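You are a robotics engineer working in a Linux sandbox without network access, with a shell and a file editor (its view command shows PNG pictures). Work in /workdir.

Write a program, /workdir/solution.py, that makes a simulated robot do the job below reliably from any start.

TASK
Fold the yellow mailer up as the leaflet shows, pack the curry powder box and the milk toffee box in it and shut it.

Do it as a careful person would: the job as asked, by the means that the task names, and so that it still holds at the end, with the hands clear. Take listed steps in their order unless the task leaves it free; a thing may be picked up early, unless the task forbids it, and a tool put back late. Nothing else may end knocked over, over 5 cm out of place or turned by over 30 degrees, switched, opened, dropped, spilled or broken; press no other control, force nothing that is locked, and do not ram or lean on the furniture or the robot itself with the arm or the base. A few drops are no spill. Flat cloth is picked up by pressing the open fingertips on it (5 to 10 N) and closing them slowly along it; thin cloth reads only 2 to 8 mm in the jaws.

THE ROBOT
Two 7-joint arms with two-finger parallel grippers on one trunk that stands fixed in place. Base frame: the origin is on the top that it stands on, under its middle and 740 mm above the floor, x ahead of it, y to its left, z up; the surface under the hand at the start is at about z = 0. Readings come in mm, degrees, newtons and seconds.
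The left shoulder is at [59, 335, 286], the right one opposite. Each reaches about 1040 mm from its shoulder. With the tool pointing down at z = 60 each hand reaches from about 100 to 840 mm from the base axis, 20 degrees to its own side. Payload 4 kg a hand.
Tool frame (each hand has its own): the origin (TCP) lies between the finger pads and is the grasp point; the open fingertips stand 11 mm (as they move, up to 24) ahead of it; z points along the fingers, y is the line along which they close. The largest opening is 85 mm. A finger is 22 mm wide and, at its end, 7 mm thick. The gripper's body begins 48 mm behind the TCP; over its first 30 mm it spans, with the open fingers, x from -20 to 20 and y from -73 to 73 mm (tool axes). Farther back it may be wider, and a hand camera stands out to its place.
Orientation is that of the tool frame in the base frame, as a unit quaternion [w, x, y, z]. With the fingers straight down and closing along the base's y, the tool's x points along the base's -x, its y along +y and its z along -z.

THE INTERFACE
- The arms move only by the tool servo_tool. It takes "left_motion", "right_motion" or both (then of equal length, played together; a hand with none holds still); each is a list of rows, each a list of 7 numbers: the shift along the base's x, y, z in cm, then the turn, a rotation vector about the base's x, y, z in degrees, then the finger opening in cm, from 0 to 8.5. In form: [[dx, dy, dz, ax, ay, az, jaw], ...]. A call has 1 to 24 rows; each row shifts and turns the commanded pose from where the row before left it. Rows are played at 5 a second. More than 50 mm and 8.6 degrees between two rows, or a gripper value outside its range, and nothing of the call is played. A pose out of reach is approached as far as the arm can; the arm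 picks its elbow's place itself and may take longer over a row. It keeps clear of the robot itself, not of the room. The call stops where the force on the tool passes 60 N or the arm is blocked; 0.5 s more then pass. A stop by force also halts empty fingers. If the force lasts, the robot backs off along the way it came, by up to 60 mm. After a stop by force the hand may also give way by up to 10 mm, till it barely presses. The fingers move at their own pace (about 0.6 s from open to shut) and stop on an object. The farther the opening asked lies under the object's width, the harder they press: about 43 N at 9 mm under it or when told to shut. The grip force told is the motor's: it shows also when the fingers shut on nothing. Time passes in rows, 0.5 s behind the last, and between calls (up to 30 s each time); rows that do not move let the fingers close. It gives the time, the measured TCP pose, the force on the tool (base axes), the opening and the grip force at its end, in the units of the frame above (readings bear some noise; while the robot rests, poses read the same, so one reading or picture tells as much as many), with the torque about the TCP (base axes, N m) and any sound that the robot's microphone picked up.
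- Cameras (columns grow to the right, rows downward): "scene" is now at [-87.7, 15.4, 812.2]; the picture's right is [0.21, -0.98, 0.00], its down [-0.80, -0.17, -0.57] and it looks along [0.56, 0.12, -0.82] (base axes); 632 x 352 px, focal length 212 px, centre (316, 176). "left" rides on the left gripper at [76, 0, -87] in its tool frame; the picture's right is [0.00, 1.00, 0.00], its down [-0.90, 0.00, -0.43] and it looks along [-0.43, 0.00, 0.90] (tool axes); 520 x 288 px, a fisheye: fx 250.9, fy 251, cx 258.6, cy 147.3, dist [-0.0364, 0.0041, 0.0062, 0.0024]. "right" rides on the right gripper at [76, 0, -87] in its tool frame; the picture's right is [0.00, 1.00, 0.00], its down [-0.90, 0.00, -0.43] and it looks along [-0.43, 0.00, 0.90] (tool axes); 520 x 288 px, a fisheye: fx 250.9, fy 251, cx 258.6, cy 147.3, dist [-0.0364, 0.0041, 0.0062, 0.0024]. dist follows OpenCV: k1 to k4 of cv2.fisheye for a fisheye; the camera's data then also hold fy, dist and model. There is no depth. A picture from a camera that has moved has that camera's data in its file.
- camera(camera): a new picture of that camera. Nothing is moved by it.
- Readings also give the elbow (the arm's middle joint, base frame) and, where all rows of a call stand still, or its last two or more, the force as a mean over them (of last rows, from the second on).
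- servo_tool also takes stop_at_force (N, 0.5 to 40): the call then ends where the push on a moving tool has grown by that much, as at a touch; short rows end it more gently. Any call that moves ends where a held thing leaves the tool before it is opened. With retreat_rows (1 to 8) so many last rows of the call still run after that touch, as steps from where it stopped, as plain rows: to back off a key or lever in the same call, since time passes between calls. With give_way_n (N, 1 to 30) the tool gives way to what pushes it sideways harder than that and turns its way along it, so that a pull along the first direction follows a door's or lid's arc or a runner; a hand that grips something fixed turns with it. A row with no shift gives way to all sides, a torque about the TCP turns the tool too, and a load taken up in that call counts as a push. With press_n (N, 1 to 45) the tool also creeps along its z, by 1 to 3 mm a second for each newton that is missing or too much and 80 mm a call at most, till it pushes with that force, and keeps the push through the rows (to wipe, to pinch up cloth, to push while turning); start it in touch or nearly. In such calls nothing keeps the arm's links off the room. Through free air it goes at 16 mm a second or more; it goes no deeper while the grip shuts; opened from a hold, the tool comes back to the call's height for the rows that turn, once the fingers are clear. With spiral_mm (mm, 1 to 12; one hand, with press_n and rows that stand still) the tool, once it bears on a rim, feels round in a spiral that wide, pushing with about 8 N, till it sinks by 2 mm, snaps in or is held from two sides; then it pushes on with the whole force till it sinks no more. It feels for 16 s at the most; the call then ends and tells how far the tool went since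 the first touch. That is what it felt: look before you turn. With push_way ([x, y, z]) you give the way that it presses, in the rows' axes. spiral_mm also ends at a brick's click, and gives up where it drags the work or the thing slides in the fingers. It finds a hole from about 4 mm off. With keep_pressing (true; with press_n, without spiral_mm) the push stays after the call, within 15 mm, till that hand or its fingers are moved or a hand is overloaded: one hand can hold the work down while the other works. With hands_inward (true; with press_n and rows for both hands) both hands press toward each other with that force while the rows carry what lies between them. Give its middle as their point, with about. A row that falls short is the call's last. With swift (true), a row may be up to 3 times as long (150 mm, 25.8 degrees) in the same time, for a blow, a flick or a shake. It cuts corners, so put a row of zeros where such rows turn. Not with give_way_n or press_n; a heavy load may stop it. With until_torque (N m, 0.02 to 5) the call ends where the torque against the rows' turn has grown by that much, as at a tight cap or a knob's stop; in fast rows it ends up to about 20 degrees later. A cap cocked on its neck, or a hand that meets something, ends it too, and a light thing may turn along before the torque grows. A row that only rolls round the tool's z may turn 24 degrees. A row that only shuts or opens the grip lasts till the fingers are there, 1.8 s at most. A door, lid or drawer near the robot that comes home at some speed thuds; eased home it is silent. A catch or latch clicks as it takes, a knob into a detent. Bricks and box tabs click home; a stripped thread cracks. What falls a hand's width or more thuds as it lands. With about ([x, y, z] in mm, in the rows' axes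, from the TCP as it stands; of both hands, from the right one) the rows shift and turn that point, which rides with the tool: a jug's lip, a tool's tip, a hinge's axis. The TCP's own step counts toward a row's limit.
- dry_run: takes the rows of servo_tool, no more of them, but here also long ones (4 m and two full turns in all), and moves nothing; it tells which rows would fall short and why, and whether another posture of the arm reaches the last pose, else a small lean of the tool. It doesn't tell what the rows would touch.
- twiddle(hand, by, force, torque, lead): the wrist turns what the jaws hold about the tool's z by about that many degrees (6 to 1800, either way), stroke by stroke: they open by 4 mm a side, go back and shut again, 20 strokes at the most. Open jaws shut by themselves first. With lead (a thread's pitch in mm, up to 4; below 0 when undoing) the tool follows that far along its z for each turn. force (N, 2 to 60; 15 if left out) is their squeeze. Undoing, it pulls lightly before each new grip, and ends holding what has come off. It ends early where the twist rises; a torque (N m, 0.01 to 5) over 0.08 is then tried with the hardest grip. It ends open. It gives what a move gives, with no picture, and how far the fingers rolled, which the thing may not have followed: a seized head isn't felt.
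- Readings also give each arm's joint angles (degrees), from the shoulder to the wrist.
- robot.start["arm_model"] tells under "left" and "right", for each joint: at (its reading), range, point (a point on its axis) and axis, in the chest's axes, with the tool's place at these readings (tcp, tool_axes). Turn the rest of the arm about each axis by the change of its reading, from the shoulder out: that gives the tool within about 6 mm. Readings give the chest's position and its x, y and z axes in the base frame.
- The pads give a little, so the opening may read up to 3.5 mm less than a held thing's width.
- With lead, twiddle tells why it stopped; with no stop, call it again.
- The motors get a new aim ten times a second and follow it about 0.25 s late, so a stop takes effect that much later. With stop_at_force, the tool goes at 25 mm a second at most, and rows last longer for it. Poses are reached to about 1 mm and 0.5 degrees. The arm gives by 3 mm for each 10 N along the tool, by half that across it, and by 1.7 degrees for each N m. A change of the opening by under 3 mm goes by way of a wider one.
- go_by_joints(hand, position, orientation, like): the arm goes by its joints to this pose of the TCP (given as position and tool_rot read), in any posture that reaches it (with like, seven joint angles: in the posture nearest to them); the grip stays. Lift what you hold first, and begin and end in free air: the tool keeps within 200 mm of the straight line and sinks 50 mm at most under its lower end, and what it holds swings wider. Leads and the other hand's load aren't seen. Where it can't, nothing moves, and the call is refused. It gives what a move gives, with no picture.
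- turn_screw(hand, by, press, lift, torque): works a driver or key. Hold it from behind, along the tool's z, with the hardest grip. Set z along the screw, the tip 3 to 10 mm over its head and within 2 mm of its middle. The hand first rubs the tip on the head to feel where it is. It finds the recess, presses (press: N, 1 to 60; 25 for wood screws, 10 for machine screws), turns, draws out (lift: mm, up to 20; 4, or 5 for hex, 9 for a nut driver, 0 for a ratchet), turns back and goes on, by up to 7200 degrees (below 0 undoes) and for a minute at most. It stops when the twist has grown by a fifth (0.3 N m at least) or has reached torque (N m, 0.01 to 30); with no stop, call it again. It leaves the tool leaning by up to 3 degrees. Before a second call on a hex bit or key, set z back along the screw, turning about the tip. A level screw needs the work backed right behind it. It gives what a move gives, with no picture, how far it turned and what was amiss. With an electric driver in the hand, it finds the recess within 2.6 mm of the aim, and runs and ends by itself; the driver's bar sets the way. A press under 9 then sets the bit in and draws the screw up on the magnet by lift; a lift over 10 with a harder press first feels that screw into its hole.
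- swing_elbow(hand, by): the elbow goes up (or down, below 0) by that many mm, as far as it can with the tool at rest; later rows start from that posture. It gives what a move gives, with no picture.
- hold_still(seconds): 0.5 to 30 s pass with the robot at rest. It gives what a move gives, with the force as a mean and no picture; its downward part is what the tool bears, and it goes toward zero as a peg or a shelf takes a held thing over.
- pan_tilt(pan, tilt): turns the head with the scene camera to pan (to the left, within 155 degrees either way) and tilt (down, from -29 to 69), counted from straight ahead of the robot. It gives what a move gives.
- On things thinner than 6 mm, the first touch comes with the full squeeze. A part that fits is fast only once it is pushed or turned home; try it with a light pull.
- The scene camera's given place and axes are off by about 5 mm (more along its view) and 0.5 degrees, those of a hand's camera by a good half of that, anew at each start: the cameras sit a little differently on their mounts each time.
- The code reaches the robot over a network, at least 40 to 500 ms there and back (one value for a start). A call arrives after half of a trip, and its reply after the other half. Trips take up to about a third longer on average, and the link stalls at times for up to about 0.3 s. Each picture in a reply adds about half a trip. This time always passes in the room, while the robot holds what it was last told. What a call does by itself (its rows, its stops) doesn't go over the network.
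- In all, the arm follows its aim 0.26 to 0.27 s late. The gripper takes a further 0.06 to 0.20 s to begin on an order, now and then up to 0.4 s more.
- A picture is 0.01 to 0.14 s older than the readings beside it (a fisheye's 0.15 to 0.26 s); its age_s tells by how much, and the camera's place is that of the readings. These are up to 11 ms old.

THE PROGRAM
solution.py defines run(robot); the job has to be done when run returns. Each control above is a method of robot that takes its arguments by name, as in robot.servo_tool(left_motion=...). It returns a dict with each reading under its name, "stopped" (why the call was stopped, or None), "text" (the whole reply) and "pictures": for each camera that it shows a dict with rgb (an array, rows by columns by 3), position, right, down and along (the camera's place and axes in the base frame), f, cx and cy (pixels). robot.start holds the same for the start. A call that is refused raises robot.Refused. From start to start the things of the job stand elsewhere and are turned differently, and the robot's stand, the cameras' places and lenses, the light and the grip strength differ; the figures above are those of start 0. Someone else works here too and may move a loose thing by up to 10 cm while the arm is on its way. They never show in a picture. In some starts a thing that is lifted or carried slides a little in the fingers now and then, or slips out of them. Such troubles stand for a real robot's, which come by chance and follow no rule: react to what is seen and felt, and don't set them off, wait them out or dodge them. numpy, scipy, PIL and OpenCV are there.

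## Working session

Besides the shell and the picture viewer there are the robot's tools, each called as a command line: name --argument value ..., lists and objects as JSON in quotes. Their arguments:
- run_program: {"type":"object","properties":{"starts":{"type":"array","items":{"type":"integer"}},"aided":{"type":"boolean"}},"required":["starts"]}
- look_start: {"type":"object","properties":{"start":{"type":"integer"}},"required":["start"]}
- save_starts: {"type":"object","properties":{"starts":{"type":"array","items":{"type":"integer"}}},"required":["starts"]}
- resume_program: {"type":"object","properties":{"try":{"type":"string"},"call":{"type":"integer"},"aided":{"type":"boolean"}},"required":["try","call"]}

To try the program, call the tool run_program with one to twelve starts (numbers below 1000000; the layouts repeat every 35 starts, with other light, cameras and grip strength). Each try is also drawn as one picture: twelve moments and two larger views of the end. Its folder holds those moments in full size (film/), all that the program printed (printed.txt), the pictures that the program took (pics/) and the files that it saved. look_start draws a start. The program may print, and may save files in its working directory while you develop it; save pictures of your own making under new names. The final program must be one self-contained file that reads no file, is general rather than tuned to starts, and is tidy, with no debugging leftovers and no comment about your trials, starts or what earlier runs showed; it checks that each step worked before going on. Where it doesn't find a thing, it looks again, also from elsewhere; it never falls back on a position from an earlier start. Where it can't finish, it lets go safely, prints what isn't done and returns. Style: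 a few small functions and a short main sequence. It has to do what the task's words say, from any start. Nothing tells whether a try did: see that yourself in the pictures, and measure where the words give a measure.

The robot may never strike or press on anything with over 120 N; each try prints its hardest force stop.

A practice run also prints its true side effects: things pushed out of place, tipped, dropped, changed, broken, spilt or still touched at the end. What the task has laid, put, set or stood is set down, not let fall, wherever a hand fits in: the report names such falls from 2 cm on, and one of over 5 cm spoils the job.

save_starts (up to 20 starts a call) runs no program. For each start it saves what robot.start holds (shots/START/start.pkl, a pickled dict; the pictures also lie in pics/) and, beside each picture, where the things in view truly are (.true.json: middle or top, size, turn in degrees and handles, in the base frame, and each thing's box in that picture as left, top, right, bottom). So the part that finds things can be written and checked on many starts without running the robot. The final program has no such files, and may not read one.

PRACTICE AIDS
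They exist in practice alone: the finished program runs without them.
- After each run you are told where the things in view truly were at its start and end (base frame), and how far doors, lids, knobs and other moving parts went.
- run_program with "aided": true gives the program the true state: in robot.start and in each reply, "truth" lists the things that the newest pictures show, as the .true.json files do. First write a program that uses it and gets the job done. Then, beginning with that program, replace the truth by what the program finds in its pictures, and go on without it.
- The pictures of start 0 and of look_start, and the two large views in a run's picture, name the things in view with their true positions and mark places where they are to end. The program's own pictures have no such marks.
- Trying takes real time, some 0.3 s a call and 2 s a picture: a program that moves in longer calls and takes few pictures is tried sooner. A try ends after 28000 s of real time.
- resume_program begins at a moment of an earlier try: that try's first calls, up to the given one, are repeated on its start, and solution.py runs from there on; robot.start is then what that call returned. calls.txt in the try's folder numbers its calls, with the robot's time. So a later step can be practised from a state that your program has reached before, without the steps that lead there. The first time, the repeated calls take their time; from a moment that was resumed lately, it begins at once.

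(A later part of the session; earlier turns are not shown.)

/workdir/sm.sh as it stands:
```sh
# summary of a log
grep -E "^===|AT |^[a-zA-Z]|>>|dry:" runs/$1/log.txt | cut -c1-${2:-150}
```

```bash
cd /workdir/v; python room.py 082_start15; cd ..; for r in 074 077 079; do echo == $r; ./sm.sh ${r}_start19 140 | head -14; done; grep LOOK runs/079_start19/log.txt | cut -c1-50 | head -40
```

```text
{}
== 074
=== 1 folding the front wall
>> right hand out of reach, approached as far as the arm can: row 7 (row 7: the arm would meet the robot's body; short by 1.0 mm and 2.0 deg
>> right hand out of reach, approached as far as the arm can: row 6 (row 6: the arm would meet the robot's body; short by 3.0 mm and 3.0 deg
dry: right hand would fall short: row 4 (row 4: the arm would meet the robot's body; short by 10.0 mm and 1.0 degre
dry: right hand would fall short: row 4 (row 4: the arm would meet the robot's body; short by 37.0 mm and 18.0 degr
dry: right hand would fall short: row 5 (row 5: the arm would meet the robot's body; short by 47.0 mm and 5.0 degre
dry: right hand would fall short: row 4 (row 4: the arm would meet the robot's body; short by 17.0 mm and 5.0 degre
dry: right hand would fall short: row 4 (row 4: the arm would meet the robot's body; short by 17.0 mm and 14.0 degr
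folding the front wall: no free way for the right hand
folding the front wall: the mailer would not move to where there is room
>> right hand out of reach, approached as far as the arm can: row 6 (row 6: the arm would meet the robot's body; short by 5.0 mm and 6.0 deg
folding the front wall: the right hand fell short: the arm would meet the robot's body
END cpu 99
== 077
=== 1 folding the front wall
folding the front wall: the mailer would not move to where there is room
folding the front wall: the mailer would not move to where there is room
>> right hand out of reach, approached as far as the arm can: row 7 (row 7: the arm would meet the robot's body; short by 1.0 mm and 1.0 deg
folding the front wall: the mailer would not move to where there is room
END cpu 134
== 079
folding the front wall: the mailer would not move to where there is room
folding the front wall: the mailer would not move to where there is room
898 AT fold wall [186 353 33] -1 right [20 30 45] [0 0 90] [-10 -25 0] t=1936 cpu=25
987 AT lift lid [267 415 47] -1 left [-10 -10 -90] [0 0 90] [0 25 0] t=2084 cpu=10
1071 AT fold wall [268 479 61] -1 left [-30 0 180] [10 20 90] t=2223 cpu=6
1126 AT fold ear [261 478 86] ('back ear', 1) left [-20 0 225] [30 0 325] t=2334 cpu=6
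1162 AT fold ear [262 482 86] ('front ear', 1) left [-30 0 45] [0 -25 270] t=2410 cpu=0
1213 AT fold ear [294 418 74] ('front ear', 1) left [-30 0 225] [0 -25 270] t=2516 cpu=7
1272 AT fold ear [234 -20 74] ('front ear', -1) right [20 0 0] [0 -25 -90] t=2657 cpu=6
1334 AT fold ear [274 -160 119] ('back ear', -1) right [20 10 0] [-30 0 -145] t=2800 cpu=6
1369 AT rais side [274 -161 119] -1 right [10 10 -90] [0 0 180] [-25 0 -90] t=2874 cpu=0
1428 AT lock side [274 -163 119] -1 right [0 -3 -90] [-25 -6 -90] [0 -20 -90] [0 -3 -90] t=2985 cpu=0
>> heard: click
1491 AT rais side [415 -207 -16] 1 right [-10 0 180] [0 0 0] [25 0 270] t=3132 cpu=10
56 LOOK [87 178 -76]
70 LOOK [86 199 -74]
84 LOOK [87 199 -74]
98 LOOK [87 199 -74]
112 LOOK [87 200 -74]
126 LOOK [87 200 -74]
141 LOOK [87 200 -74]
155 LOOK [87 200 -74]
169 LOOK [87 200 -74]
183 LOOK [87 200 -74]
197 LOOK [87 200 -74]
211 LOOK [87 200 -74]
226 LOOK [87 200 -74]
240 LOOK [87 200 -74]
254 LOOK [87 200 -74]
268 LOOK [87 200 -74]
282 LOOK [87 200 -74]
296 LOOK [87 200 -74]
310 LOOK [87 200 -74]
324 LOOK [87 200 -74]
338 LOOK [87 201 -74]
352 LOOK [87 201 -74]
366 LOOK [87 201 -74]
380 LOOK [87 201 -74]
394 LOOK [87 201 -74]
412 LOOK [87 201 -74]
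431 LOOK [88 201 -73]
445 LOOK [88 201 -73]
459 LOOK [89 201 -73]
473 LOOK [89 201 -73]
487 LOOK [89 201 -73]
501 LOOK [90 201 -73]
521 LOOK [92 201 -59]
536 LOOK [110 174 -40]
554 LOOK [107 182 -29]
568 LOOK [108 185 -13]
583 LOOK [132 182 3]
596 LOOK [132 182 4]
608 LOOK [132 183 4]
622 LOOK [130 182 5]
```

View /workdir/v/a.png

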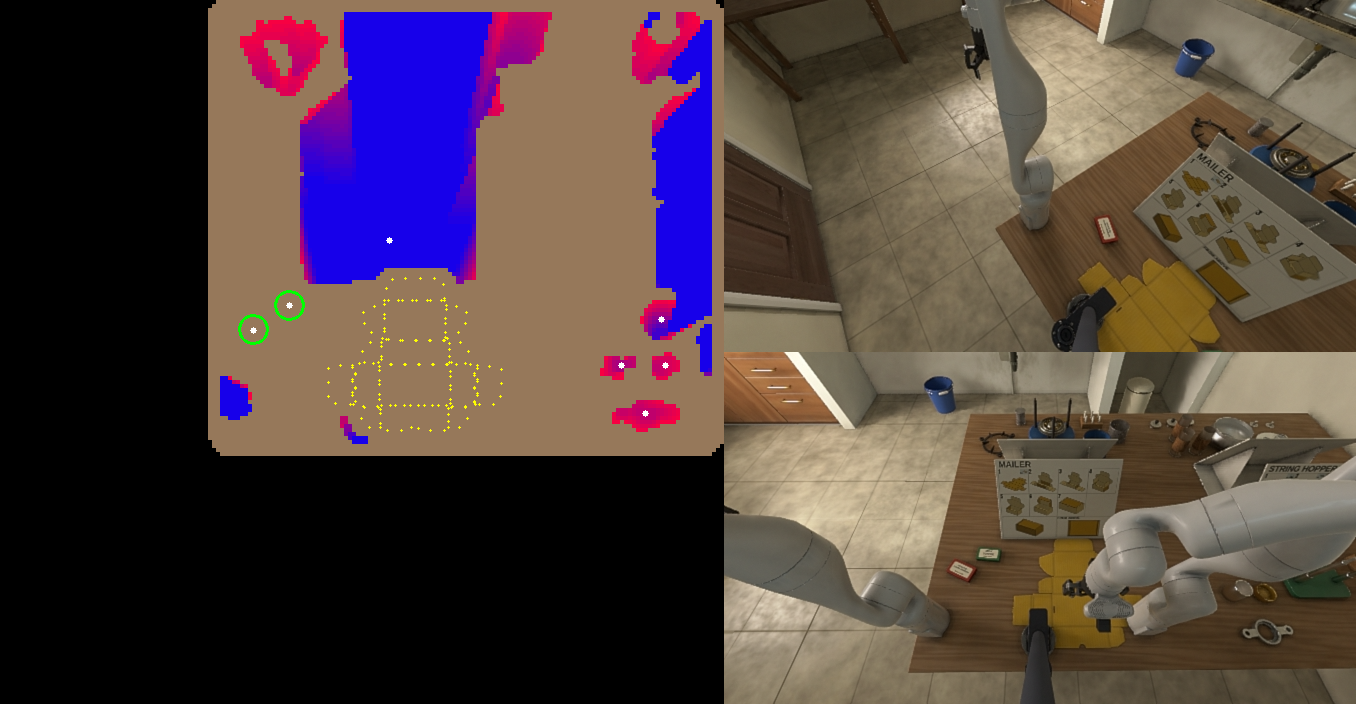

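```bash
cd /workdir && wc -l src/*.py && cat b.sh && cat src/extra.py && cat src/p1_model.py src/p2_room.py
```

```text
    97 src/dev.py
     1 src/extra.py
   292 src/p1_model.py
   107 src/p2_room.py
   315 src/p3_see.py
   260 src/p4_hand.py
   194 src/p5_plan.py
   417 src/p6_steps.py
   388 src/p7_job.py
    14 src/p8_main.py
    22 src/survey.py
  2107 total
# usage: b.sh TRUTH [resume state file]
cd /workdir; R=None; [ -n "$2" ] && R="'/workdir/$2'"
cat src/p[0-9]*.py > solution.py; echo "TRUTH, RESUME = $1, $R" >> solution.py; cat src/dev.py >> solution.py; [ -f src/extra.py ] && cat src/extra.py >> solution.py
python -m pyflakes solution.py 2>/dev/null | head; (cd v; python -c "import sys; sys.path.insert(0,'..'); import solution")
FAILS=3
"""Fold a flat mailer blank into a box, pack two goods in it and shut it.

Lengths are in mm, angles in degrees, forces in N. A place is (x, y, yaw) on the table. A hand pose is
(x, y, z of the fingertips, lean of the wrist toward x and y, bearing of the hand's camera, opening).
Work on the mailer is laid out in its own frame: origin under the middle of its base, y toward the lid,
x toward side +1.
"""
import itertools
import re
from collections import namedtuple

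import cv2
import numpy as np
from scipy import ndimage
from scipy.spatial import cKDTree
from scipy.spatial.transform import Rotation

X, Y, Z = np.eye(3)
HANDS = ('left', 'right')
OTHER = {'left': 'right', 'right': 'left'}
SIDES = (1, -1)
ORIGIN = np.zeros(3)
DOWN = [0.0, 0.0, -1.0]
UP = np.eye(7)[2]
ANY_WAY = range(0, 360, 45)
FLAT_SLIP = 0.6  # how far fingers slip on the flat blank for each mm that they drag it

# tint: the redness at which a good's colour begins and is full. side: the half of the box that it goes in.
Good = namedtuple('Good', 'name length width height tint side')
GOODS = (Good('curry powder box', 92, 54, 18, (0.14, 0.36), 1),
         Good('milk toffee box', 84, 48, 17, (0.03, -0.15), -1))


class Trouble(Exception):
    """A step did not work."""


# ---------------------------------------------------------------- geometry

def vec(*values):
    return np.array(values, float)


def norm(v):
    return np.linalg.norm(v, axis=-1)


def unit(v):
    return v / (norm(v)[..., None] + 1e-9)


def dot(a, b):
    return (a * b).sum(-1)


def wrap(angle):
    return (angle + 180) % 360 - 180


def bearing(v):
    return np.degrees(np.arctan2(v[..., 1], v[..., 0]))


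def heading(angle):
    return np.stack([np.cos(np.radians(angle)), np.sin(np.radians(angle))], -1)


def turn(rotation_vector):
    return cv2.Rodrigues(np.radians(rotation_vector))[0]


def spun(v, angle):
    """The plane vectors v turned by angle."""
    c, s = np.moveaxis(heading(angle), -1, 0)
    return np.stack([c * v[..., 0] - s * v[..., 1], s * v[..., 0] + c * v[..., 1]], -1)


def placed(place, points):
    """Points or hand poses, given in the frame of place, in the base frame."""
    place, points = np.asarray(place, float), np.asarray(points, float)
    out = points + 0 * place[..., :1]
    out[..., :2] = place[..., :2] + spun(points, place[..., 2])
    if out.shape[-1] == 7:
        out[..., 3:5] = spun(points[..., 3:5], place[..., 2])
        out[..., 5] += place[..., 2]
    return out


def inverse(place):
    return np.r_[-spun(place, -place[2]), -place[2]]


def between(points, step):
    """The line through points, cut into pieces no longer than step."""
    points = np.asarray(points, float)
    return np.concatenate([np.linspace(a, b, int(norm(b - a) / step) + 2)[1:] for a, b in zip(points, points[1:])])


def gap(centres, radii, balls):
    """Least clearance between the balls (..., n, 3) of these radii and the balls (..., m, 4)."""
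    a, b = centres.astype(np.float32), balls.astype(np.float32)
    square = dot(a, a)[..., None] + dot(b[..., :3], b[..., :3])[..., None, :] - 2 * a @ np.swapaxes(b[..., :3], -1, -2)
    return ((np.sqrt(np.abs(square)) - b[..., None, :, 3]).min(-1) - radii).min(-1)


# ---------------------------------------------------------------- the mailer

HALF = 1.5  # half the card's thickness


def both_ways(half):
    return half + [(-x, y) for x, y in half[::-1]]


def blank():
    """Each panel of the flat blank: its parent, a point of its crease, the way out from it, its outline."""
    panels = {
        'base': (None, None, None, both_ways([(88.3, -51.5), (88.3, 51.5)])),
        'front': ('base', (0, -51.5), -Y, both_ways([(85, -51.5), (85, -113), (10, -113), (7, -105), (1, -102)])),
        'back': ('base', (0, 51.5), Y, both_ways([(85, 51.5), (85, 112.5)])),
        'lid': ('back', (0, 112.5), Y, both_ways([(77, 112.5), (77, 212)])),
        'tuck': ('lid', (0, 212), Y, both_ways([(72.5, 212), (72.5, 246), (69.5, 255), (63, 262), (53, 266.7)])),
    }
    ear = [(85, 55.6), (132.5, 55.6), (132.5, 94.5), (107.5, 109.2), (85, 110.8)]
    wing = [(77, 115.5), (87, 117.2), (96, 121), (105, 127.7), (118.5, 142), (129, 157), (129, 187), (77, 206)]
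    for s in SIDES:
        for name, parent, crease, outline in (
                ('front ear', 'front', 85, [(x, -y) for x, y in ear]),
                ('back ear', 'back', 85, ear),
                ('wing', 'lid', 77, wing),
                ('outer', 'base', 88.3, [(88.3, -53), (149.4, -53), (149.4, 53), (88.3, 53)]),
                ('top', ('outer', s), 149.4, [(149.4, -48.6), (156, -48.6), (156, 48.6), (149.4, 48.6)]),
                ('inner', ('top', s), 156, [(156, -48.6), (215.3, -46), (215.3, 46), (156, 48.6)])):
            panels[name, s] = (parent, (s * crease, 0), s * X, [(s * x, y) for x, y in outline])
    return panels


def rim_of(outline, step=6):
    """Points along an outline, and the outward normals there."""
    outline = np.array(outline, float)
    points = between(np.r_[outline, outline[:1]], step)
    along = points - np.roll(points, 1, 0)
    normals = spun(unit(along), -90) * np.sign(cv2.contourArea(outline.astype(np.float32), True))
    return np.c_[points, 0 * points[:, 0]], np.c_[normals, 0 * points[:, 0]], np.c_[along, 0 * points[:, 0]]


def area_of(outline, step=16):
    """Points spread over a panel, up to its rim."""
    outline = np.array(outline, np.float32)
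    low, high = outline.min(0), outline.max(0)
    grid = itertools.product(*[np.linspace(a, b, int((b - a) / step) + 2) for a, b in zip(low, high)])
    return np.array([(x, y, 0) for x, y in grid if cv2.pointPolygonTest(outline, (float(x), float(y)), True) > -4])


PANELS = blank()
CREASES = list(PANELS)[1:]
LID = ['lid', 'tuck', ('wing', 1), ('wing', -1)]
RIMS = {name: rim_of(panel[3]) for name, panel in PANELS.items()}
AREAS = {name: area_of(panel[3]) for name, panel in PANELS.items()}


def panel_frames(folds, place=(0, 0, 0)):
    """For each panel the turn and shift that take it from the flat blank to where these folds put it."""
    frames = {'base': (turn(place[2] * Z), vec(place[0], place[1], HALF))}
    for name in CREASES:
        parent, (x, y), out, _ = PANELS[name]
        R, shift = frames[parent]
        own = R @ turn(vec(out[1], -out[0], 0) * folds[name])
        frames[name] = (own, shift + (R - own) @ vec(x, y, 0))
    return frames


def card_points(folds, panels=PANELS):
    frames = panel_frames(folds)
    return np.concatenate([AREAS[name] @ frames[name][0].T + frames[name][1] for name in panels])


def card_balls(folds, panels=PANELS):
    """The parts of the card that stand up, as small balls; high ones are larger, being less sure."""
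    points = card_points(folds, panels)
    points = np.r_[points[points[:, 2] > 12], [(0, 0, -99)]]
    return np.c_[points, 3 + 0.06 * np.maximum(0, points[:, 2] - 62)]


def card_rim(folds):
    """A few points round each panel."""
    return np.concatenate([RIMS[name][0][::6] @ R.T + shift for name, (R, shift) in panel_frames(folds).items()])


# ---------------------------------------------------------------- the arms

SHOULDER = {'left': vec(60, 330, 286), 'right': vec(60, -330, 286)}
UPPER_ARM, FOREARM, WRIST_TO_TCP = 421, 314, 310
# Balls round a hand: x, y, z from the TCP, radius, and what y gains per mm of opening. Fingertips come first.
HAND_BALLS = np.array(
    [(0, s * 3, 8, 12, s / 2) for s in SIDES]
    + [(x, s * y, z, r, s * k) for s in SIDES
       for x, y, z, r, k in ((0, 7, -28, 17, 0.5), (0, 28, -46, 17, 0.25), (0, 45, -66, 18, 0.1), (58, 22, -178, 28, 0))]
    + [(0, 0, -68, 22, 0), (0, 0, -100, 40, 0), (74, 0, -88, 28, 0), (0, 0, -150, 40, 0), (0, 0, -200, 42, 0),
       (0, 0, -255, 45, 0), (0, 0, -310, 52, 0)])
ON_HAND = len(HAND_BALLS)
RADII = np.r_[HAND_BALLS[:, 3], 48, 48, 52, 58, 54, 50, 50]
SNUG_RADII = np.where(RADII < 20, RADII - 8, RADII)[2:ON_HAND]  # of the hand behind its fingertips, with nothing to spare
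ELBOW_DRIFT = np.r_[np.zeros(ON_HAND), 12, 25, 38, 50, 38, 25, 0]  # how far the arm's balls may stray during a stroke
JOINT_RANGE = vec((-170, -120, -170, 15, -170, -113, -172), (170, 120, 170, 142, 170, 113, 172))


def at(x, y, z, lean_x=0, lean_y=0, camera=0, jaw=0):
    return vec(x, y, z, lean_x, lean_y, camera, jaw)


def home(hand, jaw=85):
    s = np.sign(SHOULDER[hand][1])
    return at(150, s * 680, 335, camera=s * 75, jaw=jaw)


def tip_ahead(opening):
    return np.interp(opening, [20, 40, 55, 70, 85], [23.9, 22.5, 19.9, 16.2, 10.8])


def tool_axes(poses):
    """The tool's x, y and z axes in these poses."""
    lean = np.radians(norm(poses[..., 3:5]))[..., None]
    toward, camera = unit(poses[..., 3:5]), heading(poses[..., 5])
    part = dot(camera, toward)[..., None]
    x = np.concatenate([camera + (np.cos(lean) - 1) * part * toward, -np.sin(lean) * part], -1)
    z = -np.concatenate([np.sin(lean) * toward, np.cos(lean)], -1)
    return x, np.cross(z, x), z


def tcp_of(pose):
    x, y, z = tool_axes(pose)
    return pose[:3] - tip_ahead(pose[6]) * z, np.stack([x, y, z], -1)


def pose_of(tcp, R, opening):
    lean = -unit(R[:2, 2]) * np.degrees(np.arccos(np.clip(-R[2, 2], -1, 1)))
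    camera = bearing(turn(vec(lean[1], -lean[0], 0)) @ R[:, 0])
    return np.r_[tcp + tip_ahead(opening) * R[:, 2], lean, camera, opening]


def balls_on(hand, elbow, wrist, axes, jaw):
    """Centres of the balls round a hand and its arm."""
    local = HAND_BALLS[:, :3] + (jaw * HAND_BALLS[:, 4])[..., None] * Y + WRIST_TO_TCP * Z
    links = [wrist + t * (elbow - wrist) for t in (0.25, 0.5, 0.75, 1)]
    links += [elbow + t * (SHOULDER[hand] - elbow) for t in (0.22, 0.45, 0.7)]
    return np.concatenate([wrist[..., None, :] + local @ axes, np.stack(links, -2)], -2)


def arm_balls(hand, poses):
    """The balls' centres with the elbow up, how far the joints are from their ends, and the twist of the wrist."""
    x, y, z = tool_axes(poses)
    wrist = poses[..., :3] - (WRIST_TO_TCP + tip_ahead(poses[..., 6:])) * z
    out = wrist - SHOULDER[hand]
    reach, out = norm(out), unit(out)
    span = np.clip(reach, 200, 733)[..., None]
    along = (UPPER_ARM ** 2 - FOREARM ** 2 + span ** 2) / (2 * span)
    elbow = SHOULDER[hand] + out * along + unit(Z - out * out[..., 2:]) * np.sqrt(UPPER_ARM ** 2 - along ** 2)
    forearm, across = unit(wrist - elbow), unit(np.cross(Z, out))
    bend = np.degrees(np.arccos(np.clip(dot(forearm, z), -1, 1)))
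    aside, inward = dot(z, across), dot(z, np.cross(across, forearm))
    level = across - (aside / (1 + dot(forearm, z)))[..., None] * (forearm + z)
    roll = np.degrees(np.arctan2(aside, inward))
    twist = wrap(np.degrees(np.arctan2(dot(level, x), -dot(level, y))) + roll)
    slack = np.minimum.reduce([reach - 252, 722 - reach, 2 * (113 - bend), 170 - np.abs(twist), 130 - np.abs(roll),
                               165 - np.abs(bearing(out))])
    return balls_on(hand, elbow, wrist, np.stack([x, y, z], -2), poses[..., 6:]), slack, twist


def joint_signs(hand):
    return np.where(np.arange(7) % 2, 1, -np.sign(SHOULDER[hand][1]))


def posture(hand, poses):
    """The joint angles that give these poses with the elbow up."""
    centres = arm_balls(hand, poses)[0] - SHOULDER[hand]
    wrist, elbow = centres[:, ON_HAND - 1], centres[:, ON_HAND + 3]
    swing = bearing(wrist)
    upper, fore = (np.degrees(np.arctan2(dot(v[:, :2], heading(swing)), v[:, 2])) for v in (elbow, wrist - elbow))
    tool = Rotation.from_matrix(np.stack(tool_axes(poses), -1) * (-1, -1, 1))
    last = (Rotation.from_euler('ZY', np.c_[swing, fore], degrees=True).inv() * tool).as_euler('ZYZ', degrees=True)
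    return np.c_[swing, upper, 0 * swing, (fore - upper) % 360, last * (-1, 1, -1)] * joint_signs(hand)


def limbs(hand, joints):
    """The elbow, the wrist and the tool's axes at these joint angles."""
    angles = joints.reshape(-1, 7) * joint_signs(hand) * (1, 1, -1, 1, -1, 1, -1)
    upper, fore, last = (Rotation.from_euler('ZYZ'[:b - a], angles[:, a:b], degrees=True).as_matrix()
                         for a, b in ((0, 2), (2, 4), (4, 7)))
    elbow = SHOULDER[hand] + UPPER_ARM * upper[..., 2]
    parts = elbow, elbow + FOREARM * (upper @ fore)[..., 2], np.swapaxes(upper @ fore @ last * (-1, -1, 1), 1, 2)
    return [part.reshape(joints.shape[:-1] + part.shape[1:]) for part in parts]


# ---------------------------------------------------------------- pictures and the room

def project(picture, points):
    """Pixel positions of points; those behind the camera land far outside."""
    local = (points - picture['position']) @ np.array([picture['right'], picture['down'], picture['along']]).T
    aside = norm(local[..., :2]) + 1e-9
    angle = np.minimum(np.arctan2(aside, local[..., 2]), 1.5)
    if picture.get('model') == 'fisheye':
        radius = angle * np.polyval([*picture['dist'][::-1], 1], angle ** 2)
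    else:
        radius = np.tan(angle)
    focal = vec(picture['f'], picture.get('fy', picture['f']))
    return local[..., :2] * (radius / aside)[..., None] * focal + (picture['cx'], picture['cy'])


def sample(image, pixels, outside=np.nan):
    """The image's values at these pixel positions."""
    if not pixels.size:
        return np.zeros(pixels.shape[:-1] + image.shape[2:])
    rows = np.reshape(pixels, (-1, pixels.shape[-2], 2)).astype(np.float32)
    values = cv2.remap(image.astype(np.float32, copy=False), rows, None, cv2.INTER_LINEAR, borderValue=(outside,) * 4)
    return values.reshape(pixels.shape[:-1] + image.shape[2:])


def with_colours(picture, camera):
    """The picture with its yellowness and redness, which change little with the light; NaN outside the lens."""
    r, g, b = cv2.GaussianBlur(picture['rgb'].astype(np.float32), (0, 0), 0.7).transpose(2, 0, 1)
    rows, columns = np.indices(r.shape)
    dark = np.hypot(columns - picture['cx'], rows - picture['cy']) > (255 if 'dist' in picture else 999)
    blind = np.where(dark, np.nan, 0).astype(np.float32)
    given = np.array([picture[key] for key in ('position', 'right', 'down', 'along')], float)
    return dict(picture, **dict(zip(('position', 'right', 'down', 'along'), given)), given=given, camera=camera,
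                weight=3 if camera == 'scene' else 1, bright=r + g + b + blind, chroma=g - b + blind,
                yellow=(g - b) / (g + b + 10) + blind, red=(r - g) / (r + g + 10) + blind)


CELL = 10
CORNER = vec(-400, -900, 0)
GROUND = CORNER + CELL * np.stack([*np.indices((146, 181)), np.zeros((146, 181))], -1)
TALL = 290  # what is taken for the height of things whose top can't be told
# The robot's own posts: x, y, radius and height.
POSTS = [(0, 0, 58, 60), (-45, 0, 62, 60), (10, 0, 50, 160), (-45, 0, 36, 900), (60, 330, 62, 340), (60, -330, 62, 340)]
YELLOW = 0.36


def lookup(grid, points):
    """A ground grid's values at these points."""
    index = np.rint((points[..., :grid.ndim] - CORNER[:grid.ndim]) / CELL).astype(int)
    return grid[tuple(np.moveaxis(np.clip(index, 0, np.array(grid.shape) - 1), -1, 0))]


def bare_wood(picture, known, contrast=np.inf):
    """Pixels that show the table top or the card: those that join, in like colour, ground cells known to be such."""
    pixels = project(picture, GROUND)
    redness = sample(picture['red'], pixels)[known]
    if np.isfinite(redness).sum() < 150:
        return np.zeros(picture['red'].shape, bool)
    excess = picture['red'] - np.nanpercentile(redness, 65)
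    calm = ndimage.gaussian_gradient_magnitude(np.log(picture['bright'] + 30), 0.8) < contrast
    labels, count = ndimage.label(ndimage.binary_opening(calm & (excess > -0.05) & (excess < 0.08), iterations=2))
    on_known = ndimage.map_coordinates(labels, pixels[known].T[::-1], order=0)
    return (labels > 0) & (np.bincount(on_known, minlength=count + 1) > 15)[labels]


def map_room(pictures, own):
    """The table is the hull of the wood; a thing on it may reach up to where a picture sees wood through it.

    Shiny things mirror the wood and only show by their rims. Whatever is seen near the points own is the job's."""
    near = (GROUND[..., 0] > 70) & (norm(GROUND) < 280)
    seen = sum(sample(bare_wood(p, near), project(p, GROUND), 0) > 0.5 for p in pictures if p['camera'] == 'scene')
    labels = ndimage.label(ndimage.binary_opening(seen > 0, iterations=2))[0]
    known = labels == np.bincount(labels[near & (labels > 0)]).argmax()
    hull = cv2.convexHull(cv2.findNonZero(known.astype(np.uint8)))
    table = cv2.fillConvexPoly(np.zeros(known.shape, np.uint8), hull, 1) > 0
    heights = np.where(ndimage.binary_erosion(table, iterations=3), TALL, 0)
    for picture in pictures:
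        wood, eye = bare_wood(picture, known, 0.06), picture['position']
        for z in range(0, int(min(TALL, eye[2] - 30)), CELL):
            points = GROUND[heights > z] + z * Z
            on_table = lookup(table, eye + (points - eye) * eye[2] / (eye[2] - z))
            through = on_table & (sample(wood, project(picture, points), 0) > 0.5)
            heights[heights > z] = np.where(through, z, heights[heights > z])
    heights[cKDTree(own[:, :2]).query(GROUND[..., :2])[0] < 30] = 0
    return Room(table, ndimage.grey_opening(heights, 2))


def distances(free):
    """For each cell how far it is from the cells that aren't free; negative within those."""
    return CELL * (ndimage.distance_transform_edt(free) - ndimage.distance_transform_edt(~free) - 0.5)


class Room:
    """Distances to the table's edge, to the things on it and to the robot's posts."""

    def __init__(self, table, heights):
        self.table, self.heights = table, heights
        self.unreached = {hand: [] for hand in HANDS}  # where a wrist has failed to get
        self.inside = distances(table)
        things, posts = heights.copy(), 0 * heights
        for x, y, radius, top in POSTS:
            off = norm(GROUND[..., :2] - (x, y))
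            things[off < radius + 18] = 0
            posts[off < radius] = np.maximum(posts[off < radius], top)
        self.from_footprints = distances(things == 0)
        self.from_things, self.from_posts = (distances(tops[..., None] <= CELL * np.arange(75)) for tops in (things, posts))
```

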